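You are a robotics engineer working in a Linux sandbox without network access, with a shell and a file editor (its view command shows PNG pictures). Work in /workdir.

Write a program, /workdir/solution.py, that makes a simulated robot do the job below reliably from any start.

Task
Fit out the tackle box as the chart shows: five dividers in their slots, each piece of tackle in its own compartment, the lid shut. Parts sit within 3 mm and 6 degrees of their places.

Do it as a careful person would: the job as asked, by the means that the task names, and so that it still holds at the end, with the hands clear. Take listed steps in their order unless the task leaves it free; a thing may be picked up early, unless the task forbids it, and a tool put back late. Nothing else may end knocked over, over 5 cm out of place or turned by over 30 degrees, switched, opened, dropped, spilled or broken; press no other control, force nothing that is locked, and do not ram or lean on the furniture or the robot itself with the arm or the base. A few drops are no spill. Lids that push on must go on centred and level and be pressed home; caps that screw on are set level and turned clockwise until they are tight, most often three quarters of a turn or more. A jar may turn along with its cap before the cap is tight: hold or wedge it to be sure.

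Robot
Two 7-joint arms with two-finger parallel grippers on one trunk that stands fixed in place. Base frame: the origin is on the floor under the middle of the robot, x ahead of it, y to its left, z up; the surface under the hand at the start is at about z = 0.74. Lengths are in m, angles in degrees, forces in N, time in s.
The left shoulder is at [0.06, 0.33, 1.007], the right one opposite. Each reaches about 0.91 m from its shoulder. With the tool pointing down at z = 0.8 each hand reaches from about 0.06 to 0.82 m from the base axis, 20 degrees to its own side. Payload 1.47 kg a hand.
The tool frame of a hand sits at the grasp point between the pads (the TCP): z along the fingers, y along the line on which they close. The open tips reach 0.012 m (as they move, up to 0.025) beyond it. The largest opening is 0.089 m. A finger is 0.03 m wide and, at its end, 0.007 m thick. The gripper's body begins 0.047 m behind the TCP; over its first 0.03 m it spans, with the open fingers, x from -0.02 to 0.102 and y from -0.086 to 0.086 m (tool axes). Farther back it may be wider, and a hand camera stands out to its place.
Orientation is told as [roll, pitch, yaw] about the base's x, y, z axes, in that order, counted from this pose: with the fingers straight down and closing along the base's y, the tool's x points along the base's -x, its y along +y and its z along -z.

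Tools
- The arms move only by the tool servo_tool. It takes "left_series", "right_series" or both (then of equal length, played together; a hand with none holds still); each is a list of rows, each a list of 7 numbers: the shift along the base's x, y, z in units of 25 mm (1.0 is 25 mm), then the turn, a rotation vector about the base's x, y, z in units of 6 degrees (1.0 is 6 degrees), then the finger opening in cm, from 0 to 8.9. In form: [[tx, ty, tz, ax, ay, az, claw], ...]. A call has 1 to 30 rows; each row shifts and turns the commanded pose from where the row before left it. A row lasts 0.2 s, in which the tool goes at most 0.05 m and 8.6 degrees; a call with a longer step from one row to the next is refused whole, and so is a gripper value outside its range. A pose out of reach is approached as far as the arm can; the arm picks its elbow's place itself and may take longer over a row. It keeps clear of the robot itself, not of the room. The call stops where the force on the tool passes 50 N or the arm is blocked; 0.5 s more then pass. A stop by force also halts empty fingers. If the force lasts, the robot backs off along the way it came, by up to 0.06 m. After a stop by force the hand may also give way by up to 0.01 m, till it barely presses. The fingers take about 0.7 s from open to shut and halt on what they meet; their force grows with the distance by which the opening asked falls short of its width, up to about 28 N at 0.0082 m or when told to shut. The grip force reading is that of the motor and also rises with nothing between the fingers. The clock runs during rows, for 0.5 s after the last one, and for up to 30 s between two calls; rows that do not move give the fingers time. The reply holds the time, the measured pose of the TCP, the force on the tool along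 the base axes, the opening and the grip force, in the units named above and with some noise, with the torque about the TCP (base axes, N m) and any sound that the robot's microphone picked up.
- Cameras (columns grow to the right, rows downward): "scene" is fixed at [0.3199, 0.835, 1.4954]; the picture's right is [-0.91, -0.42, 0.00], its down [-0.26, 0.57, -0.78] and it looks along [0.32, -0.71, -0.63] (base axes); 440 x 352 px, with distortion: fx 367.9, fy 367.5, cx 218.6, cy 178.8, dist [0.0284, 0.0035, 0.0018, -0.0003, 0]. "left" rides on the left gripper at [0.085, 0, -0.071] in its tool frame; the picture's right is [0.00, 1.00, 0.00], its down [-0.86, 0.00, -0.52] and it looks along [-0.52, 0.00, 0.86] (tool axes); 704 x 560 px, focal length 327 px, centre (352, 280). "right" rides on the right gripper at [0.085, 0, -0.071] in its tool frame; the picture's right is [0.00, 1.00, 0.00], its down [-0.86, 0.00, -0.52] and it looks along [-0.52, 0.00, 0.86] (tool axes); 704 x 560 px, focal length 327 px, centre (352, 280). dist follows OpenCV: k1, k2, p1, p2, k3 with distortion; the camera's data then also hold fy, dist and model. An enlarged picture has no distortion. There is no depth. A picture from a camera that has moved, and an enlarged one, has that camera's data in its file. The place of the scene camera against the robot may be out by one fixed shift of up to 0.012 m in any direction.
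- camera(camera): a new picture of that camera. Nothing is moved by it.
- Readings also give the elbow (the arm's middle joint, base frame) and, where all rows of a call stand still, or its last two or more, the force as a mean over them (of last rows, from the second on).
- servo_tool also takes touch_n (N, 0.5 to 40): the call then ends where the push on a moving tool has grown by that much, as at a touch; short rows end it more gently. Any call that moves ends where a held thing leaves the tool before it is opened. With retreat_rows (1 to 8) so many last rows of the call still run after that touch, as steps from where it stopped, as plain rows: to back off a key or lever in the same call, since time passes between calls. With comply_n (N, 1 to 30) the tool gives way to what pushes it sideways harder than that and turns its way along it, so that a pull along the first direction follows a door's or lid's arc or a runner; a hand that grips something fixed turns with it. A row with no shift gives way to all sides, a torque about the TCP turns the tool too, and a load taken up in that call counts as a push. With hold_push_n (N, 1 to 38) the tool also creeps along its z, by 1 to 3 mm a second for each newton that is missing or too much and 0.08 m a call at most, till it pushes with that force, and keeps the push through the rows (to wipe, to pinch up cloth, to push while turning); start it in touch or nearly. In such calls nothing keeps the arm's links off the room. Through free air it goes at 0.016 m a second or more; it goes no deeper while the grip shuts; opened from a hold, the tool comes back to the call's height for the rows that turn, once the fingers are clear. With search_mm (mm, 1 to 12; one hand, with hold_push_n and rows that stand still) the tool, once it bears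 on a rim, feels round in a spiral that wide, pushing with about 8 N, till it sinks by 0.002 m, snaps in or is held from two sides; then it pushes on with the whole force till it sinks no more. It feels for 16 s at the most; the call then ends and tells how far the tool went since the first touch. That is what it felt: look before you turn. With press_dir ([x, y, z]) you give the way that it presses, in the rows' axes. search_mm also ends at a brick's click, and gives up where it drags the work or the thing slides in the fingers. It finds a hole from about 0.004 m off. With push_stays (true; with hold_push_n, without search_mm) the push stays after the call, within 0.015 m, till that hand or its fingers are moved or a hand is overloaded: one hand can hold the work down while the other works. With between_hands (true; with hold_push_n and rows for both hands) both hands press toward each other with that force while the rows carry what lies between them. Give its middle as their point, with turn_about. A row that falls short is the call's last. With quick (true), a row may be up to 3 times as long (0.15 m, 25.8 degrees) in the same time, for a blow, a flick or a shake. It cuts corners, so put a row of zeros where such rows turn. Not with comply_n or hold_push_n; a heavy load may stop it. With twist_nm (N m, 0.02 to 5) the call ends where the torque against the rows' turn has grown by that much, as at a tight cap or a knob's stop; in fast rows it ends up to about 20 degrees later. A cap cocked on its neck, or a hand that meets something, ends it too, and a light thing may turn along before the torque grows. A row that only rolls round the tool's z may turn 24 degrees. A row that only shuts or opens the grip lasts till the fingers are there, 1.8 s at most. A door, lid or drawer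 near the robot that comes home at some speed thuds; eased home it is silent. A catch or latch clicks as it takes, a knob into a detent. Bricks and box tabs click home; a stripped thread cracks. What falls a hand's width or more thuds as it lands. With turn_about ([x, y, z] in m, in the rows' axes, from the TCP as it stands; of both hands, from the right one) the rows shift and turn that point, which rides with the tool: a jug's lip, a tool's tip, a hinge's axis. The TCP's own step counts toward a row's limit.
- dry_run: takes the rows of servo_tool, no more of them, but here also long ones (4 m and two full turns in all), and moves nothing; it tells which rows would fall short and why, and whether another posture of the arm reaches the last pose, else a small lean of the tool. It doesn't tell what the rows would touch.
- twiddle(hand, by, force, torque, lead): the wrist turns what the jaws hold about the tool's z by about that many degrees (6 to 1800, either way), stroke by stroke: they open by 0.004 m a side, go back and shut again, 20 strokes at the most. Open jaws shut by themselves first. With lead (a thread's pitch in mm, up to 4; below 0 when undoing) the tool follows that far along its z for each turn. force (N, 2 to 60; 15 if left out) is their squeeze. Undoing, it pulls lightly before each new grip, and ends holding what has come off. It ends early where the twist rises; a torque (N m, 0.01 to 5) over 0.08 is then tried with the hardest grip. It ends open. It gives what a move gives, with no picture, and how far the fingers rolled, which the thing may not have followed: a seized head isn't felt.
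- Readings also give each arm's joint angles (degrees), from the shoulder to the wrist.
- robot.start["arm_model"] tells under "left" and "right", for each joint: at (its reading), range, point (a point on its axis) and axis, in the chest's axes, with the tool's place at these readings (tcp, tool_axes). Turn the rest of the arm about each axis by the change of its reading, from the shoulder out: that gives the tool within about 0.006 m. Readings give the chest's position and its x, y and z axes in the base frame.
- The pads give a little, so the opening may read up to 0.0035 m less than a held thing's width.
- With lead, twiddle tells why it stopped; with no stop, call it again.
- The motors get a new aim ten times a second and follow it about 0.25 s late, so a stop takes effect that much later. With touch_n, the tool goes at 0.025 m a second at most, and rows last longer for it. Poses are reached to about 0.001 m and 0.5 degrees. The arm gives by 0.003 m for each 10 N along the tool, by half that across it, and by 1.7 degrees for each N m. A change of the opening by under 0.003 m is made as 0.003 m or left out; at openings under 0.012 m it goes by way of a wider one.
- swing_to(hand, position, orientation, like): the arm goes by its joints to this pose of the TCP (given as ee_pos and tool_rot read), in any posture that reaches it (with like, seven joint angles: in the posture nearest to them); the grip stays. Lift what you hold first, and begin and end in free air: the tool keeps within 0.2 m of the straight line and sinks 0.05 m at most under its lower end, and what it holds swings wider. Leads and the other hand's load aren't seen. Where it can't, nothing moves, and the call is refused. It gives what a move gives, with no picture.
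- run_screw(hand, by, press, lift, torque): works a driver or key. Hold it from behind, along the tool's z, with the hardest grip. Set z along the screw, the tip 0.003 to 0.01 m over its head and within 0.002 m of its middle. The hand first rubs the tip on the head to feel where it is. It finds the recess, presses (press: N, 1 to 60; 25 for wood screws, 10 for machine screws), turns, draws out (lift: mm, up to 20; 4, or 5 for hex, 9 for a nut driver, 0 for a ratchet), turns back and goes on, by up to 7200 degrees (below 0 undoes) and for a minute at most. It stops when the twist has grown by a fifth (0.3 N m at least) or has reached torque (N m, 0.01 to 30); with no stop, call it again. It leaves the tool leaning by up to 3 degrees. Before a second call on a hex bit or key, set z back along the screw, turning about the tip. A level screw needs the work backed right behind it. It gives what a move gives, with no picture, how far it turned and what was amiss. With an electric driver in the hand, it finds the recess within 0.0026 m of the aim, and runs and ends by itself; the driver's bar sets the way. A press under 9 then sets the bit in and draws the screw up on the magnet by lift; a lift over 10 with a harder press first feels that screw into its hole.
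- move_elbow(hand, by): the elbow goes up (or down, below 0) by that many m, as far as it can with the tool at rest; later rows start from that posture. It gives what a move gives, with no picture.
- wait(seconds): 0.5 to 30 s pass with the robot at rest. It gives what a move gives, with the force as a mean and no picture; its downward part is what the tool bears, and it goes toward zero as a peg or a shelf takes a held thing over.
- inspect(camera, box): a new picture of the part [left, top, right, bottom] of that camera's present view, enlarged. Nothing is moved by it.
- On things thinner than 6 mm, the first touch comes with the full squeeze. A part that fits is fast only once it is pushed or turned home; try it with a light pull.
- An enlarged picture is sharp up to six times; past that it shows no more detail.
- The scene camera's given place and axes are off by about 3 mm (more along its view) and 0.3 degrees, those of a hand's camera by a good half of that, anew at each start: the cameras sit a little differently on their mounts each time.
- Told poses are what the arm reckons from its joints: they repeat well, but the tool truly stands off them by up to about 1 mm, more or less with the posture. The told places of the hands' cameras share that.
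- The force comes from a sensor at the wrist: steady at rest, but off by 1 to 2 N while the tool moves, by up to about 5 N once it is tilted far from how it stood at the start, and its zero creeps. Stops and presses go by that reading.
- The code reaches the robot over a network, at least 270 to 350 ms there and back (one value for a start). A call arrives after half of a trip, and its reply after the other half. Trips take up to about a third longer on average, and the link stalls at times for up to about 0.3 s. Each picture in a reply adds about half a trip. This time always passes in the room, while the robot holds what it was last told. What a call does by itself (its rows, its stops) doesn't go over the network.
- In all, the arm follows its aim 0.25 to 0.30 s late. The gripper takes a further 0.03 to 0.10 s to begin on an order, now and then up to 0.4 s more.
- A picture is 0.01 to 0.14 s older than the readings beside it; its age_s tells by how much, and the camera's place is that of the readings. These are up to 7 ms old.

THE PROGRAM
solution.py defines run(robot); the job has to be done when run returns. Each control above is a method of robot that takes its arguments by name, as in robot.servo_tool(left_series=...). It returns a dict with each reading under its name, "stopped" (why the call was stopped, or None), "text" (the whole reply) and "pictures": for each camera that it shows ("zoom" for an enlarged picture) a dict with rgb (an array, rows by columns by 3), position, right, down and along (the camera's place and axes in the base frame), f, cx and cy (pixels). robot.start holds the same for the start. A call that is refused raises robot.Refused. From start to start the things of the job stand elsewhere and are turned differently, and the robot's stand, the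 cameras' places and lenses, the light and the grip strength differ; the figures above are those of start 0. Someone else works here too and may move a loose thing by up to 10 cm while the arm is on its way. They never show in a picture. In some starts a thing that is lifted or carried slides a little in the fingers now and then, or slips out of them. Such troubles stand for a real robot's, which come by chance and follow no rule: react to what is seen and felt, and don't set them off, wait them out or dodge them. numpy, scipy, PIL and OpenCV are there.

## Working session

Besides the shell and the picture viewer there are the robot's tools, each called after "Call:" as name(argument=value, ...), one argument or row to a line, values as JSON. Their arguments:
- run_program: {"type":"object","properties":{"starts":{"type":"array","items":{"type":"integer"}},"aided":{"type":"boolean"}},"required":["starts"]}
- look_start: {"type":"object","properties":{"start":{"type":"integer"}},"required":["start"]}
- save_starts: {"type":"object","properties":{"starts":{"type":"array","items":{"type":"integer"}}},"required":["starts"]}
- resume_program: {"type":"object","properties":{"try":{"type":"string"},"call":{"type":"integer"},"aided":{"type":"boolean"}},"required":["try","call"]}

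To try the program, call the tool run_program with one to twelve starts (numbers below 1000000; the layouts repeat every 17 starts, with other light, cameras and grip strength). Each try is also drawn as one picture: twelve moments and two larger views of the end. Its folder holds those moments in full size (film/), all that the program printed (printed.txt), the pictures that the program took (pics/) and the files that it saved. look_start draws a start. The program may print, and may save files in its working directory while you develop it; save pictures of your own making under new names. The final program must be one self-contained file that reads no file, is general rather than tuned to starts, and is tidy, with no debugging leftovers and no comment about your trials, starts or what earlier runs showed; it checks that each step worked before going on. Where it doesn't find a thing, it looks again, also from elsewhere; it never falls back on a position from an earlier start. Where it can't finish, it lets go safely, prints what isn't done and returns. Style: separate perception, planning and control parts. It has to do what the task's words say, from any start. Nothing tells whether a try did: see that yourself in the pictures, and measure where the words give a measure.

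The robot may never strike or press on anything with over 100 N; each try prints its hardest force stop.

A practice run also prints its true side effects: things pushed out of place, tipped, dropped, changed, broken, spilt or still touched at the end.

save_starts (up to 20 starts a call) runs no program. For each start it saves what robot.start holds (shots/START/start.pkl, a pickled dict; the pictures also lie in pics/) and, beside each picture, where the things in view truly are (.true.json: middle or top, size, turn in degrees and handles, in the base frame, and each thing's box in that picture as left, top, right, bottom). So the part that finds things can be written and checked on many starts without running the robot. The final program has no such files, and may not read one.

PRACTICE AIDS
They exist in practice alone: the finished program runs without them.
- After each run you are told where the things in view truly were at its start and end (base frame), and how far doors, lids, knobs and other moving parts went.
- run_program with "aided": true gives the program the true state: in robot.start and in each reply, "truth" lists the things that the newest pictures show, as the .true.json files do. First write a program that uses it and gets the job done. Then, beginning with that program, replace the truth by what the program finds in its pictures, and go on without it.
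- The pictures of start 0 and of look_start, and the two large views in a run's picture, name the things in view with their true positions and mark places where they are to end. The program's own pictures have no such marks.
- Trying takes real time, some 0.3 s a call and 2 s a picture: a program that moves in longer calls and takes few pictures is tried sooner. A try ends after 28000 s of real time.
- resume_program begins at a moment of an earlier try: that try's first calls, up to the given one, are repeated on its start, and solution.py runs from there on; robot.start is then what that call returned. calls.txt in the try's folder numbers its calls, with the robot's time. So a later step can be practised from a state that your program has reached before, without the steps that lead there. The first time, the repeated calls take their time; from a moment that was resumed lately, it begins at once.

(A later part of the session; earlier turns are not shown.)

```bash
cd /workdir && cat src/c_view.py src/e_things.py
```

```text
# ======================================================================================================================
# Perception
# ======================================================================================================================

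TINTS = 80


def white_point(picture):
    """A camera's colour cast, from the pale parts of one of its pictures."""
    rgb = cv2.GaussianBlur(np.asarray(picture["rgb"], np.float32) / 255, (0, 0), 1.5).reshape(-1, 3)
    high, low = rgb.max(1), rgb.min(1)
    pale = rgb[(high > 0.35) & (high < 0.95) & (low > 0.78 * high)]
    white = np.median(pale, 0) if len(pale) > 500 else np.ones(3, np.float32)
    return white / white.mean()


class View:
    """A hand camera's picture with the camera's pose, corrected for its colour cast and the error of its mount."""

    def __init__(self, picture, side, mount_error, white, hands):
        axes = np.column_stack([picture["right"], picture["down"], picture["along"]])
        self.told = Pose(np.array(picture["position"], float), Rotation.from_matrix(axes).as_matrix())
        self.camera = self.told @ mount_error
        self.focal = float(picture["f"])
        self.centre = np.array([picture["cx"], picture["cy"]], float) - 0.5
        self.rgb = np.asarray(picture["rgb"], np.float32) / 255 / white
        self.hue, self.sat, self.val = cv2.split(cv2.cvtColor(cv2.GaussianBlur(self.rgb, (0, 0), 0.8),
                                                              cv2.COLOR_RGB2HSV))
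        self.side, self.hands, self._masks = side, list(hands), {}

    @cached_property
    def tint(self):
        """Each pixel's colour, apart from its brightness, as two indices below TINTS."""
        level = np.log(cv2.GaussianBlur(self.rgb, (0, 0), 0.8) + 0.04)
        return np.clip((level[..., [0, 2]] - level[..., [1]]) / 0.03 + TINTS / 2, 0, TINTS - 1).astype(np.uint8)

    def project(self, points):
        local = self.camera.local(points)
        return local[..., :2] / np.maximum(local[..., 2:], 1e-3) * self.focal + self.centre

    def rays(self, pixels):
        flat = (np.asarray(pixels, float) - self.centre) / self.focal
        return np.concatenate([flat, np.ones_like(flat[..., :1])], -1) @ self.camera.R.T

    def on_level(self, pixels, z):
        rays = self.rays(pixels)
        return self.camera.p + rays * (z - self.camera.p[2]) / np.minimum(rays[..., 2:], -1e-3)

    def sample(self, image, points, outside=0.0):
        """The image's values where the points appear."""
        pixels = self.project(points)
        return ndimage.map_coordinates(np.asarray(image, np.float32), [pixels[..., 1], pixels[..., 0]], order=1,
                                       cval=outside)

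    def hidden(self, pixels, depth, blocks=()):
        """Which pixels lie outside the picture, or show a hand or one of the blocks nearer than the depth."""
        rays, size = self.rays(pixels), np.array(self.val.shape[::-1])
        result = ((pixels < 2) | (pixels > size - 3)).any(-1)
        for block in [*self.hands, *blocks]:
            result |= block.grown(0.0015).entry(self.camera.p, rays) < depth
        return result

    def pixel(self, point):
        return np.clip(np.round(self.project(point)), 0, np.array(self.val.shape[::-1]) - 1).astype(int)

    def faces(self, point, radius):
        """Whether a ball round the point comes into the picture."""
        depth = self.depth(point)
        return depth > 0.04 and np.linalg.norm(self.project(point) - self.pixel(point)) < radius * self.focal / depth

    def depth(self, point):
        return self.camera.local(point)[..., 2]

    def colour(self, hue, sat=(0, 1), val=(0, 1)):
        """The mask of pixels within the given ranges."""
        if (hue, sat, val) not in self._masks:
            self._masks[hue, sat, val] = (((self.hue - hue[0]) % 360 <= hue[1] - hue[0]) & (self.sat >= sat[0])
                                          & (self.sat <= sat[1]) & (self.val >= val[0])
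                                          & (np.minimum(self.val, 1) <= val[1]))
        return self._masks[hue, sat, val]


# ---- Loose things ----------------------------------------------------------------------------------------------------

@dataclass(eq=False)
class Sighting:
    """Where a thing was seen, and how well its outline there matches the views (0 to 1; 0 for a mere guess)."""
    kind: Kind
    pose: Pose
    match: float = 0.0
    views: tuple = ()

    def adopt(self, other):
        self.pose, self.match, self.views = other.pose, other.match, other.views

    def distance(self, points):
        local = self.pose.local(points)
        return np.min([(local @ faces[:, :3].T + faces[:, 3]).max(-1) for faces in self.kind.faces], 0)


def outlines(view, kind, pose):
    """The convex outline of each of the thing's parts in the picture."""
    pixels = [view.project(pose.apply(part)) for part in kind.parts]
    return [part[cv2.convexHull(part.astype(np.float32), returnPoints=False)[:, 0]] for part in pixels]


def outline_distance(view, kind, pose, pixels):
    """How far, in mm, the pixels lie outside the thing's outline."""
    distances = []
    for corners in outlines(view, kind, pose):
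        normals = (np.roll(corners, -1, 0) - corners) @ [[0, -1], [1, 0]]
        normals /= np.linalg.norm(normals, axis=1, keepdims=True) + 1e-9
        distances.append((pixels @ normals.T - (corners * normals).sum(1)).max(1))
    return np.min(distances, 0) * 1000 * view.depth(pose.p) / view.focal


def drawn(view, kind, pose, margin=0.0):
    """The mask of the pixels that the thing, grown by a margin, would cover."""
    mask, width = np.zeros(view.val.shape, np.uint8), round(2 * margin * view.focal / max(view.depth(pose.p), 0.03))
    for corners in outlines(view, kind, pose):
        corners = np.round(np.clip(corners, -4000, 4000) * 8).astype(np.int32)
        cv2.fillConvexPoly(mask, corners, 1, shift=3)
        if width > 1:
            cv2.polylines(mask, [corners], True, 1, width, shift=3)
    return mask > 0


def disc(pixels):
    return cv2.getStructuringElement(cv2.MORPH_ELLIPSE, (2 * int(max(pixels, 1)) + 1,) * 2)


def silhouette(view, kind, pose, reach):
    """The mask of what shows of the thing within reach of where it is expected.

    That is its own colour, and whatever is joined to it and unlike the ground round about.
    """
    near = drawn(view, kind, pose, reach)
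    own = near & view.colour(*kind.colour)
    mask = own.copy()
    if kind.mottled and own.any() and not near.all():
        ring, ground = drawn(view, kind, pose, reach + 0.005) & ~near, np.zeros((TINTS, TINTS), np.float32)
        np.add.at(ground, tuple(view.tint[ring].T), 1)
        common = cv2.GaussianBlur(ground, (0, 0), 1) > 0.002 * ground.sum()
        mask[near] |= ndimage.distance_transform_edt(~common)[tuple(view.tint[near].T)] > 1.5
        mask[near] |= (view.sat[near] < 0.16) & (view.val[near] > 1.25 * np.median(view.val[ring]))
    size = view.focal / max(view.depth(pose.p), 0.03) / 1000
    mask = cv2.morphologyEx(cv2.medianBlur(mask.astype(np.uint8), 3), cv2.MORPH_CLOSE, disc(size))
    _, labels = cv2.connectedComponents(mask)
    votes = np.bincount(labels[own & drawn(view, kind, pose, reach / 2)], minlength=2)
    votes[0] = 0
    return np.isin(labels, np.flatnonzero(votes > 0.05 * votes.max()))


def border(view, kind, pose, reach, blocks):
    """Up to some 120 pixels on the true border of the thing's silhouette."""
    contours, _ = cv2.findContours(silhouette(view, kind, pose, reach).astype(np.uint8), cv2.RETR_EXTERNAL,
                                   cv2.CHAIN_APPROX_NONE)
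    pixels = np.concatenate([np.zeros((0, 1, 2), int), *contours])[:, 0]
    inner = cv2.erode(drawn(view, kind, pose, reach).astype(np.uint8), disc(1))
    pixels = pixels[inner[pixels[:, 1], pixels[:, 0]] > 0][::len(pixels) // 120 + 1].astype(float)
    return pixels[~view.hidden(pixels, farthest(view, kind, pose), blocks)]


def farthest(view, kind, pose):
    return view.depth(pose.p) + min(kind.half[1:].max(), 0.01)


def overlap(view, kind, pose, blocks):
    """The shares of the thing's outline that show its own colour and its silhouette, and that should show it."""
    model, seen = drawn(view, kind, pose), silhouette(view, kind, pose, 0.008)
    if kind.form != "plate":
        seen = ndimage.binary_fill_holes(seen)
    rows, columns = np.nonzero(model | seen)
    stride = len(rows) // 1500 + 1
    shown = ~view.hidden(np.column_stack([columns, rows])[::stride].astype(float), farthest(view, kind, pose), blocks)
    at = rows[::stride][shown], columns[::stride][shown]
    whole = max(model.sum(), *(cv2.contourArea(corners.astype(np.float32)) for corners in outlines(view, kind, pose)))
    return np.array([(model & view.colour(*kind.colour))[at].sum(), (model & seen)[at].sum(), shown.sum()]) * stride / (
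        whole + 1)


def match(views, kind, pose, blocks=()):
    coloured, common, union = np.sum([overlap(view, kind, pose, blocks) for view in views], 0)
    return float(min(common, coloured / kind.coloured) / (union + 0.08))


def fit_thing(views, kind, guess, slack, blocks=(), reaches=(0.012, 0.004), axes=None):
    """The sighting near a guess whose outline fits the views.

    slack tells how far off the guess may be, in mm along and degrees about the axes (its own if none are given).
    """
    axes = guess.R if axes is None else axes

    def pose(v):
        return guess.turned(axes @ v[3:]).shifted(axes @ v[:3] / 1000)

    def misfit(v):
        distances = [outline_distance(view, kind, pose(v), pixels) for view, pixels in zip(views, borders)]
        return np.concatenate([soft * np.arcsinh(np.concatenate(distances) / soft), 2 * v / slack])

    values, views = np.zeros(6), [view for view in views if view.faces(guess.p, kind.half.max())]
    for reach in reaches:
        borders, soft = [border(view, kind, pose(values), reach, blocks) for view in views], 125 * reach
        if sum(map(len, borders)) < 12:
            return Sighting(kind, guess)
        values = least_squares(lambda v: misfit(v - 100), values + 100, method="lm", diff_step=1e-4, xtol=1e-5,
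                               ftol=1e-3, max_nfev=150).x - 100
    return Sighting(kind, pose(values), match(views, kind, pose(values), blocks), tuple(views))


def slack_of(kind, views):
    """How far off a guess at a thing that lies about may be; one view alone tells little about its height."""
    slack = {"long": [20, 20, 4, 3, 10, 30], "round": [20, 20, 4, 12, 12, 5], "plate": [20, 20, 4, 10, 10, 30],
             "board": [50, 50, 0.1, 0.1, 0.1, 30]}[kind.form]
    return np.array(slack, float) * (1 if len(views) > 1 else np.array([1, 1, 0.1, 0.3, 0.3, 1]))


def postures(kind, middle, yaw):
    """The ways in which a thing may lie whose colour shows round a middle, stretched along a yaw."""
    if kind.form == "long":
        return [level_pose(*middle, yaw + flip) @ Pose(np.array([-kind.mark, 0, 0])) for flip in (0, 180)]
    if kind.form == "round":
        tilt = 30 if kind is SPOOL else 90
        return [Pose(middle)] + [Pose(middle, spin(way) @ turn([0, tilt, 0])) for way in range(0, 360, 60)]
    return [level_pose(*middle, yaw), *(Pose(middle, spin(yaw + way) @ turn([90, 0, 0])) for way in (0, 90))]


def colour_patches(view, kind, blocks=()):
    """The middle, on the level at which things lie, and the yaw of each patch of the kind's colour and size."""
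    own = cv2.morphologyEx(view.colour(*kind.colour).astype(np.uint8), cv2.MORPH_OPEN, np.ones((2, 2)))
    _, labels, stats, middles = cv2.connectedComponentsWithStats(cv2.morphologyEx(own, cv2.MORPH_CLOSE, disc(1)))
    level, found = BOARD_Z + 0.004, []
    for index in np.flatnonzero(stats[1:, cv2.CC_STAT_AREA] > 20) + 1:
        middle = view.on_level(middles[index], level)
        depth = view.depth(middle)
        share = stats[index, cv2.CC_STAT_AREA] * (depth / view.focal) ** 2 / (4 * np.prod(np.sort(kind.half)[1:]))
        if (0.2 * kind.coloured < share < 2 and (WORK_AREA[0] < middle[:2]).all() and (middle[:2] < WORK_AREA[1]).all()
                and not view.hidden(middles[index][None], depth, blocks)[0]):
            points = view.on_level(np.argwhere(labels == index)[:, ::-1], level)
            found.append((points.mean(0), heading(np.linalg.eigh(np.cov(points[:, :2].T))[1][:, 1]), share))
    return [patch[:2] for patch in sorted(found, key=lambda patch: abs(np.log(patch[2] / 0.7)))[:6]]


def label_up(views, tub):
    """The sighting of the tub, turned so that its z points out of the end with the white label."""
    votes = 0.0
    for view, end in product(views, (-1, 1)):
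        spots = tub.pose.apply(np.pad(grid(*[np.linspace(-0.006, 0.006, 5)] * 2), ((0, 0), (0, 1)),
                                      constant_values=end * TUB.half[2]))
        facing = end * tub.pose.R[:, 2] @ unit(view.camera.p - spots[12])
        if facing > 0.15 and not view.hidden(view.project(spots), view.depth(spots)).all():
            votes += end * facing * (view.sample(view.sat < 0.25, spots).mean() - 0.3)
    return tub if votes >= 0 else replace(tub, pose=tub.pose @ Pose(R=turn([180, 0, 0])))


def search_thing(views, kind, blocks=()):
    """The sightings, best first, that fit the patches of the kind's colour in the views."""
    sightings = []
    for view in views[::-1]:
        for middle, yaw in colour_patches(view, kind, blocks):
            if any(sighting.match > 0.75 and drawn(view, kind, sighting.pose)[tuple(view.pixel(middle)[::-1])]
                   for sighting in sightings):
                continue
            guesses = postures(kind, middle, yaw)[:1 if kind.form == "round" else None]
            rough = [fit_thing([view], kind, guess, slack_of(kind, [view]), blocks, (0.012,)) for guess in guesses]
            fits = [fit_thing(views, kind, one.pose, slack_of(kind, views), blocks, (0.02, 0.008, 0.004))
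                    for one in rough if one.match > 0.35]
            if fits and kind.form == "round" and fits[0].match > 0.5:
                tilted = [fit_thing(views, kind, guess, slack_of(kind, views), blocks, (0.006, 0.004))
                          for guess in postures(kind, fits[0].pose.p, yaw)[1:]]
                fits += [replace(one, match=one.match - 0.01) for one in tilted]
            sightings += fits
    sightings = [label_up(views, sighting) if kind is TUB else sighting for sighting in sightings]
    return sorted(sightings, key=lambda sighting: -sighting.match)


def sight_again(views, thing, blocks):
    """The best sighting in the views of a thing that is expected at a pose, or None."""
    kind, slack = thing.kind, slack_of(thing.kind, views)
    found = [fit_thing(views, kind, thing.pose, slack, blocks)]
    if kind is not DIVIDER or found[0].match < 0.7:
        found += [one for one in search_thing(views, kind, blocks) if one.pose.apart(thing.pose)[0] < 0.2]
    best = max(found, key=lambda one: one.match + 0.02 * (one is found[0]))
    return (label_up(views, best) if kind is TUB else best) if best.match > 0.5 else None


LYING_SLACK = np.array([20, 20, 0.05, 0.1, 0.1, 20])


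def settle(views, thing, levels, blocks):
    """The sighting refined by knowing that a thing lies on one of the levels, and flat where it looks nearly so."""
    kind, pose = thing.kind, thing.pose
    if kind.form == "long":
        pitch = np.degrees(np.arcsin(-pose.R[2, 0]))
        pose = level_pose(*pose.p, pose.yaw) @ Pose(R=turn([0, pitch if abs(pitch - kind.pitch) > 4 else kind.pitch, 0]))
    else:
        upward = max((sign * axis for axis in pose.R.T[2 if kind.form == "round" else 0:] for sign in (-1, 1)),
                     key=lambda axis: axis[2])
        if angle_between(upward, UP) < (30 if kind is SINKER else 12):
            pose = pose.turned(swing(upward, UP))
    lowest = pose.apply(kind.points)[:, 2].min()
    level = min(levels, key=lambda z: abs(z + 0.001 - lowest))
    lying, gap = fit_lying(views, kind, kind.resting(pose, level), blocks), abs(level + 0.001 - lowest)
    return lying if gap < 0.0045 or (gap < 0.01 and lying.match > thing.match - 0.08) else thing


def fit_lying(views, kind, pose, blocks):
    """The sighting near a pose whose height and tilt are known."""
    return fit_thing(views, kind, pose, LYING_SLACK, blocks, (0.004,), np.eye(3))


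def is_still_there(views, thing, blocks):
    """Whether the views show a thing just where it was seen before."""
    now = fit_thing(views, thing.kind, thing.pose, slack_of(thing.kind, views[:1]), blocks, (0.006, 0.004))
    shift, angle = now.pose.apart(thing.pose)
    return now.match > 0.45 and shift < 0.006 and (angle < 8 or thing.kind.form == "round")


def sight_held(views, kind, expected, axes, blocks):
    """The sighting of a thing between fingers that close along the y of the axes, along which it can't slide.

    Tackle is mostly hidden there; it counts as having slid only where that matches the views clearly better.
    """
    seen = fit_thing(views, kind, expected, np.array([8, 0.7, 8, 1.5, 10, 1.5]), blocks, (0.012, 0.005, 0.0025), axes)
    unmoved = Sighting(kind, expected, match(views, kind, expected, blocks))
    return seen if seen.match > max(0.5, 0 if kind is DIVIDER else unmoved.match + 0.06) else unmoved


def is_gone(views, thing, blocks):
    """Whether the views show the place of an earlier sighting without the thing."""
    facing = [view for view in views if view.faces(thing.pose.p, 0.0)]
    coloured, _, shown = sum((overlap(view, thing.kind, thing.pose, blocks) for view in facing), np.zeros(3))
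    return thing.match == 0 or (shown > 0.6 and coloured < 0.3 * thing.kind.coloured * shown)


def distinct(things):
    """The sightings without those that repeat an earlier one."""
    return [thing for number, thing in enumerate(things)
            if all(thing.pose.apart(earlier.pose)[0] > 0.025 for earlier in things[:number])]


def racked_dividers(views, rack, blocks):
    """Sightings of the dividers that stand in the rack."""
    places = rack_places(rack)
    others = [[Block(other, DIVIDER.half) for other in places if other is not place] for place in places]
    return [fit_thing(views, DIVIDER, place, np.array([4, 1, 0.05, 0.1, 0.1, 1]), [*blocks, *hiding], (0.006, 0.003))
            for place, hiding in zip(places, others)]


def is_seated(views, seat, blocks):
    """Whether the views show a divider right down in a seat."""
    seen = fit_thing(views, DIVIDER, seat, np.array([1, 2, 4, 3, 3, 3]), blocks, (0.006, 0.003))
    shift, angle = seen.pose.apart(seat)
    return seen.match > 0.4 and shift < 0.0025 and angle < 5


def lid_angle(views, box):
    """How far the lid stands open, by where its tab shows; None if it doesn't."""
    tab = grid(np.linspace(-TAB_END + 0.002, -LID_LENGTH - 0.002, 4), np.linspace(-0.017, 0.017, 9), [0.002])
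    angles = np.arange(0, 131.0)
    points = np.array([lid_frame(box, angle).apply(tab) for angle in angles])
    shares = [view.sample(view.colour(*DIVIDER.colour), points).mean(1) for view in views]
    score = np.mean(shares, 0)
    return float(angles[score > score.max() - 0.05].mean()) if score.max() > 0.3 else None


PLAN_CELL = 0.003


def plan_of(views, colour, z, blocks=()):
    """A plan of the level z over the work area: 1 where most of the views that show a place show that colour there."""
    axes = [np.arange(low, high, PLAN_CELL) for low, high in WORK_AREA.T]
    points = np.pad(grid(*axes), ((0, 0), (0, 1)), constant_values=z)
    votes = sum((view.sample(view.colour(*colour), points, 0.5) - 0.5) * (view.depth(points) > 0.05)
                * ~view.hidden(view.project(points), view.depth(points), blocks) for view in views)
    return (votes > 0.1).reshape(len(axes[0]), -1).astype(np.uint8)


def bare_table(views):
    """A plan that tells how far round each place the views show nothing but the table's top."""
    plan = cv2.morphologyEx(plan_of(views, TABLE_WOOD, TABLE_Z), cv2.MORPH_CLOSE, disc(1))
    return ndimage.distance_transform_edt(np.pad(plan, 1))[1:-1, 1:-1] * PLAN_CELL


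def find_board(views, kind, blocks=()):
    """The best sighting of a board of light wood, or None."""
    plan, cell = plan_of(views, LIGHT_WOOD, BOARD_Z, blocks), PLAN_CELL
    plan = cv2.morphologyEx(cv2.morphologyEx(plan, cv2.MORPH_CLOSE, disc(1)), cv2.MORPH_OPEN, disc(3))
    sightings = []
    for contour in cv2.findContours(plan, cv2.RETR_EXTERNAL, cv2.CHAIN_APPROX_NONE)[0]:
        if 0.4 < cv2.contourArea(contour) * cell ** 2 / (4 * kind.half[0] * kind.half[1]) < 1.7:
            middle, _, yaw = cv2.minAreaRect((contour[:, 0, ::-1] * cell + WORK_AREA[0]).astype(np.float32))
            sightings += [fit_thing(views, kind, level_pose(*middle, BOARD_Z - kind.half[2], wrap(yaw + way, 180)),
                                    slack_of(kind, views), blocks, (0.03, 0.012, 0.004)) for way in (0, 90)]
    best = max(sightings, key=lambda sighting: sighting.match, default=None)
    return best if best and best.match > 0.6 else None
```

```bash
cd /workdir && cat src/j_plan.py src/k_scene.py
```

```text
# ======================================================================================================================
# Planning
# ======================================================================================================================

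@dataclass(frozen=True, eq=False)
class Reach:
    """What one arm can reach, from its model."""
    shoulder: np.ndarray
    length: float
    wrist_back: float
    wrist_aside: float
    sign: int

    @staticmethod
    def of(readings, side):
        model = readings["arm_model"][side]
        points = np.array(model["point"])
        wrist = Pose(np.array(model["tcp"]), np.array(model["tool_axes"]).T).local(points[5])
        length = np.linalg.norm(points[3] - points[1]) + np.linalg.norm(points[5] - points[3])
        return Reach(points[1] + readings["chest position"], length, -wrist[2], np.hypot(*wrist[:2]),
                     1 if side == "left" else -1)

    def spare(self, tool):
        """How much farther the arm could stretch at that pose."""
        shoulder = tool.local(self.shoulder)
        return self.length - np.hypot(shoulder[2] + self.wrist_back, np.hypot(*shoulder[:2]) - self.wrist_aside)

    def middle_yaw(self, tool):
        """The yaw at which the last joint is in the middle of its range of nearly one turn."""
        return heading(tool.p - self.wrist_back * tool.R[:, 2] - self.shoulder) + 180 * self.sign

    def within(self, tool, spare=0.02):
        """The pose, drawn toward the shoulder until the arm has that much to spare."""
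        toward = unit((self.shoulder - tool.p) * [1, 1, 0])
        poses = (tool.shifted(toward * way) for way in np.arange(0, 0.4, 0.01))
        return next((pose for pose in poses if self.spare(pose) >= spare), tool)

    def strain(self, tool):
        """A cost for a pose that stretches the arm or winds up the wrist; infinite out of reach."""
        spare = self.spare(tool)
        if spare < 0.012:
            return np.inf
        spare_turn = 180 - abs(wrap(lean_and_yaw(tool.R)[1] - self.middle_yaw(tool)))
        return 150 * max(0.035 - spare, 0) + max(25 - spare_turn, 0) * (0.15 if spare > 0.08 else 0.4)

    def sweep(self, start, yaw, goals, step, turn_step=8.0):
        """Poses along straight moves through the goals, which turn the way round that the last joint allows."""
        poses = []
        for goal in goals:
            lean, (last_lean, last_yaw) = lean_and_yaw(start.R)[0], lean_and_yaw(goal.R)
            last_yaw, middle = yaw + wrap(last_yaw - yaw), self.middle_yaw(goal)
            if abs(last_yaw - middle) > 183 and (abs(last_yaw - yaw) > 20 or np.linalg.norm(goal.p - start.p) > 0.12):
                last_yaw = middle + wrap(last_yaw - middle)
            angle = np.hypot(np.linalg.norm(last_lean - lean), last_yaw - yaw) + 0.3 * np.linalg.norm(last_lean - lean)
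            count = int(np.ceil(max(np.linalg.norm(goal.p - start.p) / step, angle / turn_step, 1)))
            poses += [Pose(start.p + t * (goal.p - start.p),
                           turn(lean + t * (last_lean - lean)) @ spin(yaw + t * (last_yaw - yaw)) @ FINGERS_DOWN)
                      for t in np.arange(1, count + 1) / count]
            start, yaw = goal, last_yaw
        return poses


def lean_cost(rise):
    """A cost for a tool whose fingers point along a direction with that z."""
    return (np.degrees(np.arccos(np.clip(-rise, -1, 1))) / 12) ** 2


@lru_cache(maxsize=None)
def hand_points(fifths_of_mm):
    gap = fifths_of_mm / 5000
    return (np.concatenate([block.surface(0.004) for block in finger_blocks(gap)]),
            np.concatenate([block.surface(0.014) for block in body_blocks(gap)]))


def finger_points(tool, gap):
    return tool.apply(hand_points(round(gap * 5000))[0])


def body_points(tool, gap):
    return tool.apply(hand_points(round(gap * 5000))[1])


def distances(points, obstacles, enough):
    """The least distance of the points from each obstacle that may be nearer than enough; below 0 inside it."""
    middle = (points.min(0) + points.max(0)) / 2
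    radius = np.linalg.norm(points - middle, axis=1).max()
    return (float(obstacle.distance(points).min()) for obstacle in obstacles
            if obstacle.distance(middle) - radius < enough)


def clearance(points, obstacles, enough=0.03):
    return min([enough, *distances(points, obstacles, enough)])


def is_clear(points, obstacles, margin):
    return all(distance >= margin for distance in distances(points, obstacles, margin))


def hand_clearance(tool, gap, obstacles, enough=0.03):
    return clearance(body_points(tool, gap), obstacles, clearance(finger_points(tool, gap), obstacles, enough))


def nearby(obstacles, point, radius):
    """The obstacles within a radius of a point, nearest first."""
    return sorted((obstacle for obstacle in obstacles if obstacle.distance(point) < radius),
                  key=lambda obstacle: obstacle.distance(point))


@dataclass
class Scene:
    """What is known of the table at present. It is stale once something is found to have been moved."""
    box: Pose = None
    lid: float = LID_OPEN
    chart: Chart = None
    board: Pose = None
    rack: Pose = None
    things: list = field(default_factory=list)
    seated: set = field(default_factory=set)
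    bare: dict = field(default_factory=dict)
    stale: bool = False

    def move_box(self, box):
        """Takes a new pose of the box; what lies in it goes along."""
        box = box.at_height(RIM_Z)
        for thing in self.things:
            if self.is_over_box(thing.pose.p):
                thing.pose = box @ self.box.inverse() @ thing.pose
        self.box = box

    def things_of(self, kind):
        return [thing for thing in self.things if thing.kind is kind]

    def is_over_box(self, point, margin=0.0):
        return (np.abs(self.box.local(point)[:2]) < BOX_HALF + margin).all()

    def is_seated(self, thing):
        return thing.kind is DIVIDER and any(thing.pose.apart(divider_seat(self.box, *slot))[0] < 0.012
                                             for slot in self.seated)

    def is_packed(self, kind):
        return any(thing.match > 0 and lies_in(thing, self.box, self.chart.compartments[kind])
                   for thing in self.things_of(kind))

    def levels(self, thing):
        """The heights on which a thing may lie where it is."""
        return (FLOOR_Z, RIM_Z) if self.is_over_box(thing.pose.p) else (TABLE_Z, BOARD_Z)

    def room(self, points):
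        """How far round each of the points the table is bare."""
        cells = ((points[:, :2] - WORK_AREA[0]) / PLAN_CELL).T
        return np.max([np.zeros(len(points))]
                      + [ndimage.map_coordinates(plan, cells, order=0) for plan in self.bare.values()], 0)

    def screens(self, thing=None):
        """What may hide a thing from a camera."""
        if self.box is None:
            return []
        return (wall_blocks(self.box) + lid_blocks(self.box, self.lid) + ([self.chart.block] if self.chart else [])
                + [Block(divider_seat(self.box, *slot), DIVIDER.half) for slot in self.seated]
                + [Block(other.pose, DIVIDER.half) for other in self.things_of(DIVIDER) if thing and other is not thing])

    def obstacles(self, apart_from=None):
        return ([TABLE] + self.screens() + (rib_blocks(self.box) if self.box else [])
                + (board_blocks(self.board) if self.board else []) + (rack_blocks(self.rack) if self.rack else [])
                + [thing for thing in self.things if thing is not apart_from])


def lies_in(thing, box, cell):
    """Whether a thing lies down in a compartment."""
    points = box.local(thing.pose.apply(thing.kind.points)) - cell.middle
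    return (np.abs(points[:, :2]) < cell.half + 0.005).all() and points[:, 2].max() < -0.001


def lies_neatly(thing, box, cell):
    """Whether a thing lies in the middle of a compartment and the way round that the chart shows."""
    kind, pose = thing.kind, box.inverse() @ thing.pose
    if kind.form == "long":
        angle = abs(wrap(pose.yaw - 90 * cell.head))
    else:
        angle = angle_between(pose.R[:, 2] * (np.sign(pose.R[2, 2]) if kind is SPOOL else 1), UP)
    return np.linalg.norm((pose.p - cell.middle)[:2]) < 0.003 and angle < 6


# ---- Ways and viewpoints ---------------------------------------------------------------------------------------------

def plan_route(reach, start, yaw, goal, gap, obstacles, load):
    """Poses to pass through to a goal, with the hand and its load clear of the obstacles; None if there are none."""
    def room(pose):
        free = hand_clearance(pose, gap, obstacles, 0.02)
        return free if load is None else clearance(load.points(pose), obstacles, free)

    def routes():
        yield [goal]
        for drawn_in, height in product((0.02, 0.1, 0.2), (0.8, 0.85, 0.9, 0.98)):
            height = max(height, min(start.p[2], goal.p[2]))
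            yield [*(reach.within(pose.at_height(max(pose.p[2], height)), drawn_in) for pose in (start, goal)), goal]

    if room(goal) < 0:
        return None
    wanted, best = min(room(start), room(goal)) - 0.003, (0.0, None)
    for route in routes():
        least = np.inf
        for pose in reach.sweep(start, yaw, route, 0.02, 12.0):
            least = min(least, room(pose), 0.02 + reach.spare(pose))
            if least < min(best[0], wanted):
                break
        if least >= wanted:
            return route
        if least > best[0]:
            best = (least, route)
    return best[1]


def camera_pose(position, target, above=8.0):
    """The tool pose that has its camera at a position, looking over a target so that the fingers don't hide it."""
    sight = np.asarray(target) - position
    pitch = angle_between(CAMERA.R[:, 2], UP) - angle_between(sight, -UP) - above
    return Pose(np.array(position, float), tool_pose(position, heading(sight), pitch).R) @ Pose(-CAMERA.p)


def close_view(reach, point, yaw, obstacles):
    """The cost and the tool pose of the best view of a point from near by, with a yaw near the given one; or None."""
    options = []
    for offset, pitch, roll in product((-15, 0, 15), (0, -15, 15, -30), (0, -15, 15)):
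        tool = tool_pose(point, yaw + offset, pitch, roll) @ Pose(np.array([0, 0, -0.1]))
        options.append((reach.strain(tool) + lean_cost(tool.R[2, 2]) + abs(offset) / 10, tool))
    for cost, tool in sorted(options, key=lambda option: option[0]):
        camera = (tool @ CAMERA).p
        if (cost < np.inf and hand_clearance(tool, WIDE_OPEN, obstacles) > 0.02
                and all(block.entry(camera, point - camera) > 0.8 for block in obstacles if isinstance(block, Block))):
            return cost, tool
    return None


def watch_posts(box, sign, bearings):
    """Tool poses at one side of the box, from which the camera sees what is held over it."""
    return [camera_pose(box.apply(spin(-sign * bearing) @ [-0.35, 0, 0.15]), box.p) for bearing in bearings]


# ---- Taking hold and letting go --------------------------------------------------------------------------------------

@dataclass(frozen=True, eq=False)
class Load:
    """A thing between the fingers: its pose in the tool frame and the opening that it leaves them."""
    kind: Kind
    pose: Pose
    width: float

    @property
    def opening(self):
        """An opening that just frees it."""
        return self.width + (0.008 if self.kind is DIVIDER else 0.0022)

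    def points(self, tool):
        return (tool @ self.pose).apply(self.kind.rough_skin)


@dataclass(frozen=True, eq=False)
class Grasp:
    """A tool pose round a thing, the load that it makes, and the opening to come with."""
    tool: Pose
    load: Load
    opening: float

    @property
    def way_in(self):
        return most_downward(self.tool.R[:, 1])


@dataclass(frozen=True, eq=False)
class Rest:
    """A pose in which a thing may be left, from how high it may be let go, and how far along its x it may be shifted."""
    pose: Pose
    cost: float
    drop: float
    leeway: float = 0.0


@dataclass(frozen=True, eq=False)
class Release:
    """Where to let go of a thing for a rest; it is then above that rest by the drop and beside it by the shift."""
    rest: Rest
    tool: Pose
    drop: float
    shift: np.ndarray


COST_LIMIT = 48.0
GENTLE_DROP = 0.012
PAD = grid(np.linspace(-PAD_HALF, PAD_HALF, 61), [0.0], np.linspace(-0.012, 0, 13))


def most_downward(closing):
    return unit(closing * closing[2] - UP)


def closing_lines(thing):
    """The directions along which the fingers may close on a thing, each with the pose to go by and the holds."""
    kind, pose = thing.kind, thing.pose
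    if kind.form == "plate":
        by_edges = tuple(Hold(0.0013, place, 0, 2) for place in (-0.01, 0.01, 0.0))
        lines = [(pose.R[:, 1], kind.holds)] if abs(pose.R[2, 1]) < 0.8 else []
        lines += [(line, by_edges) for line in pose.R.T[::2] if abs(line[2]) < 0.55 and abs(pose.R[2, 1]) > 0.3]
        return [(sign * line, pose, holds) for line, holds in lines for sign in (-1, 1)]
    axis = pose.R[:, 0 if kind.form == "long" else 2]
    upright = abs(axis[2]) > 0.7
    level = unit(cross(axis, [0, 1, 0] if upright else UP))
    lines = [turn(axis * angle) @ level for angle in range(0, 360, 15 if upright else 10)]
    if kind.form == "long":
        return [(line, pose, kind.holds) for line in lines if abs(line[2]) < 0.55]
    return [(line, Pose(pose.p, np.column_stack([cross(line, axis), line, axis])),
             kind.holds if upright else (Hold(0.0055),)) for line in lines if abs(line[2]) < 0.55]


def tips_at(pose, axes, hold):
    """The tool's axes at the middle between the finger tips, placed for a hold on a thing."""
    line, pad = axes[:, 1], PAD @ axes.T
    along, down = min(pose.R.T, key=lambda axis: abs(axis[2]) + 5 * abs(axis @ line)), most_downward(line)
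    depth = pad @ down
    chord = (pad @ along)[depth > depth.max() - (0.006 if hold.side else 0.003)]
    edge = np.interp(hold.side, (-1, 1), (chord.max(), chord.min()))
    return Pose(pose.p + (hold.place - edge) * along + (hold.bite - depth.max()) * down, axes)


def grasp_at(kind, pose, tips, hold, obstacles):
    """The cost of the best grasp with the finger tips about as given, and that grasp; None where there's no room."""
    skin, down = tips.local(pose.apply(kind.skin)), most_downward(tips.R[:, 1])
    between = skin[(np.abs(skin[:, 0]) <= PAD_HALF) & (skin[:, 2] <= 0), 1]
    if len(between) < 4:
        return None
    width, thin = np.ptp(between), kind is DIVIDER and hold not in kind.holds
    asides = (0,) if hold.side or thin else (0, -0.004, 0.004, -0.008, 0.008)
    shorts = (0, 0.0015, 0.003) if hold.bite > 0.005 else (0,)
    options = [(abs(aside) * 300 + short * 1500 + cost, aside, short, play) for aside, short, (play, cost)
               in product(asides, shorts, ((0.018, 0), (0.012, 2), (0.007, 5), (0.0045, 9)))]
    near, margin = nearby(obstacles, tips.p, 0.07), 0.0001 if thin else 0.0012
    for cost, aside, short, play in sorted(options):
        tool = tips.shifted(tips.R @ [aside, 0, -tip_reach(width)] - short * down)
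        if all(is_clear(finger_points(tool.shifted(-back * down), gap), near, margin)
               for back, gap in ((0, width), (0, width + 1.15 * play), (0.015, width + 1.15 * play))):
            room = min(clearance(body_points(tool.shifted(-back * down), gap), obstacles, 0.015)
                       for back, gap in ((0, width + play), (0.065, max(width + play, 0.05))))
            grasp = Grasp(tool, Load(kind, tool.inverse() @ pose, width), width + play)
            return (cost + 300 * (0.015 - room), grasp) if room > 0.005 else None
    return None


def release_at(reach, load, rest, obstacles):
    """The cost of letting go as near to a rest as the hand has room for, and that release; None where it has none."""
    lowest = rest.pose @ load.pose.inverse()
    if reach.strain(lowest.raised(0.04)) == np.inf:
        return None
    near, options = nearby(obstacles, lowest.p, 0.06), []

    def fits(tool):
        return (all(is_clear(finger_points(tool.raised(up), gap), near, margin) for up in (0, 0.008, 0.016)
                    for gap, margin in ((load.width, 0.001), (load.opening, 0.0001)))
                and is_clear(body_points(tool, load.opening), obstacles, 0.004))

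    for slide in (0, 0.0015, -0.0015, 0.003, -0.003, 0.0038, 0.005, -0.005, 0.007):
        shift, cost = slide * unit(rest.pose.R[:, 0] * [1, 1, 0] + 1e-9), (slide / 0.002) ** 2
        if abs(slide) > rest.leeway or any(cost >= option[0] for option in options):
            continue
        if fits(lowest.shifted(shift).raised(rest.drop)):
            drop = next((drop for drop in np.arange(0, rest.drop, 0.0015) if fits(lowest.shifted(shift).raised(drop))),
                        rest.drop)
            options.append((cost + (drop / 0.004) ** 2, Release(rest, lowest.shifted(shift).raised(drop), drop, shift)))
    if not options:
        return None
    cost, release = min(options, key=lambda option: option[0])
    room = clearance(body_points(release.tool, load.opening), obstacles, 0.01)
    cost += reach.strain(release.tool.raised(0.03)) + 300 * (0.01 - room)
    return (cost, release) if cost < np.inf else None


def in_order(options, work_out, patience=25):
    """Yields (cost, result), cheap ones first; work_out gives an option's further cost and its result, or None."""
    ready = []
    for number, (cost, *option) in enumerate(sorted(options, key=lambda option: option[0])):
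        while ready and (ready[0][0] <= cost or len(ready) >= patience):
            yield heapq.heappop(ready)[::2]
        worked = work_out(*option) if cost < COST_LIMIT else None
        if worked:
            heapq.heappush(ready, (cost + worked[0], number, worked[1]))
    yield from (entry[::2] for entry in sorted(ready))


def plan_releases(reach, load, rests, obstacles):
    """The ways, best first, to leave a load in one of the rests."""
    return in_order([(rest.cost + lean_cost(rest.pose.R[2] @ load.pose.R[2]), rest) for rest in rests],
                    lambda rest: release_at(reach, load, rest, obstacles))


def approaches(reach, thing):
    """The ways to come at a thing: each one's cost, the thing's pose to go by, the finger tips' pose and the hold."""
    pitches = (0, -8, 8, -16, 16, -24, 24, -34, 34, -45, 45, -52, 52)
    for (line, pose, holds), pitch in product(closing_lines(thing), pitches):
        along = turn(line * pitch) @ most_downward(line)
        for hold in holds:
            tips = tips_at(pose, np.column_stack([cross(line, along), line, along]), hold)
            cost = reach.strain(tips.shifted(0.03 * UP - 0.025 * along)) + lean_cost(along[2]) + 18 * line[2] ** 2
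            if cost < COST_LIMIT:
                yield cost + hold.cost, pose, tips, hold


def plan_grasps(reach, thing, obstacles):
    """The easy grasps of a thing, best first, wherever it is to go."""
    options = sorted(approaches(reach, thing), key=lambda option: option[0])[:24]
    return in_order(options, lambda *approach: grasp_at(thing.kind, *approach, obstacles))


def plan_transfers(reach, thing, rests, obstacles):
    """The pairs of a grasp and a release, best first, that bring a thing to one of the rests."""
    near, options = nearby(obstacles, thing.pose.p, 0.3), []
    ups, rest_costs = np.reshape([rest.pose.R[2] for rest in rests], (-1, 3)), [rest.cost for rest in rests]
    for cost, pose, tips, hold in approaches(reach, thing):
        costs = cost + lean_cost(ups @ pose.R.T @ tips.R[:, 2]) + rest_costs
        options += [(costs[index], (pose, tips, hold), rests[index]) for index in np.flatnonzero(costs < COST_LIMIT)]

    @lru_cache(maxsize=None)
    def grasp_for(approach):
        return grasp_at(thing.kind, *approach, near)

    def work_out(approach, rest):
        grasp = grasp_for(approach)
        release = grasp and release_at(reach, grasp[1].load, rest, obstacles)
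        return release and (grasp[0] + release[0], (grasp[1], release[1]))

    return in_order(options, work_out)


def compartment_rests(box, cell, kind, rough=False):
    """The ways to lie in a compartment as the chart shows it; if rough, any way up and let go from the rim's height."""
    if kind.form == "long":
        turns = [(0.15 * abs(roll) + (pitch / 4) ** 2,
                  spin(90 * cell.head) @ turn([0, kind.pitch + pitch, 0]) @ turn([roll, 0, 0]))
                 for roll, pitch in product((0, -7, 7, -18, 18) if rough else (0, -7, 7), (0, -7, 7))]
    else:
        sides = (0, 180) if kind is SPOOL else range(0, 360, 90) if rough else (0,)
        turns = [(3 * (roll != pitch), spin(yaw) @ turn([roll, pitch, 0]) @ turn([0, side, 0]))
                 for yaw, side in product(range(0, 360, 90), sides)
                 for roll, pitch in ((0, 0), (7, 0), (-7, 0), (0, 7), (0, -7))]
    leeway = cell.half[1] - kind.half[0] - 0.0015 if kind.form == "long" else 0.0
    return [Rest(kind.resting(box @ Pose(cell.middle, axes), FLOOR_Z + 0.0005), cost, 0.034 if rough else GENTLE_DROP,
                 leeway) for cost, axes in turns]


def slot_rests(box, lane, slot):
    return [Rest(divider_seat(box, lane, slot) @ Pose(R=turn([over, 0, 0]) @ spin(yaw)), 0.0, GENTLE_DROP)
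            for over, yaw in product((0, 180), (0, 180))]


def table_turns(scene, kind, start):
    """The costs and the orientations, in the box's axes, of the ways in which a thing may be set on the table.

    One move turns a thing over by a quarter at most. Ways that leave it no more upright than before cost much.
    """
    if kind.form == "long":
        head = 90 * scene.chart.compartments[kind].head
        return [(abs(yaw) / 20 + (pitch / 6) ** 2 + abs(roll) / 6,
                 spin(head + yaw) @ turn([0, kind.pitch + pitch, 0]) @ turn([roll, 0, 0]))
                for yaw, pitch, roll in product((0, -45, 45, -90, 90, 180), (0, -12, 12), (0, -12, 12))]
    tilts = [turn([side, 0, 0] if kind.form == "plate" else [0, side, 0]) for side in range(0, 360, 90)]
    upright = abs if kind in (SPOOL, DIVIDER) else float
    return [(36 * (upright(tilt[2, 2]) < min(upright(start.R[2, 2]) + 0.5, 0.9)) + abs(wrap(yaw, 180)) / 90,
             spin(yaw) @ tilt) for tilt, yaw in product(tilts, range(0, 360, 30))]


def table_rests(scene, kind, start, apart_from=None):
    """Rests on bare parts of the table, preferably in front of the box, where both hands can get at a thing."""
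    obstacles, ideal = scene.obstacles(apart_from)[1:], scene.box.apply([-BOX_HALF[0] - 0.045, 0, -BOX_HEIGHT])
    spots = np.pad(grid(*(np.arange(low, high, 0.01) for low, high in WORK_AREA.T)), ((0, 0), (0, 1)))
    spots = spots[scene.room(spots) > 0.03] + TABLE_Z * UP
    costs = (np.linalg.norm(spots - ideal, axis=1) + 0.4 * np.linalg.norm(spots - start.p, axis=1)
             - 2 * np.minimum(scene.room(spots), 0.055))
    chosen = []
    for spot in spots[np.argsort(costs)]:
        if (len(chosen) < 4 and all(np.linalg.norm(spot - other) > 0.07 for other in chosen)
                and is_clear(spot + UP * np.array([[0.005], [0.06], [0.12]]), obstacles, 0.04)):
            chosen.append(spot)
    rests = [Rest(kind.resting(Pose(spot, scene.box.R @ axes), TABLE_Z), cost + 1.5 * number,
                  0.0 if kind is DIVIDER else 0.006)
             for (number, spot), (cost, axes) in product(enumerate(chosen), table_turns(scene, kind, start))]
    return [rest for rest in rests for points in [rest.pose.apply(kind.rough_skin)]
            if scene.room(points).min() > 0.015 and is_clear(points, obstacles, 0.02)]
```

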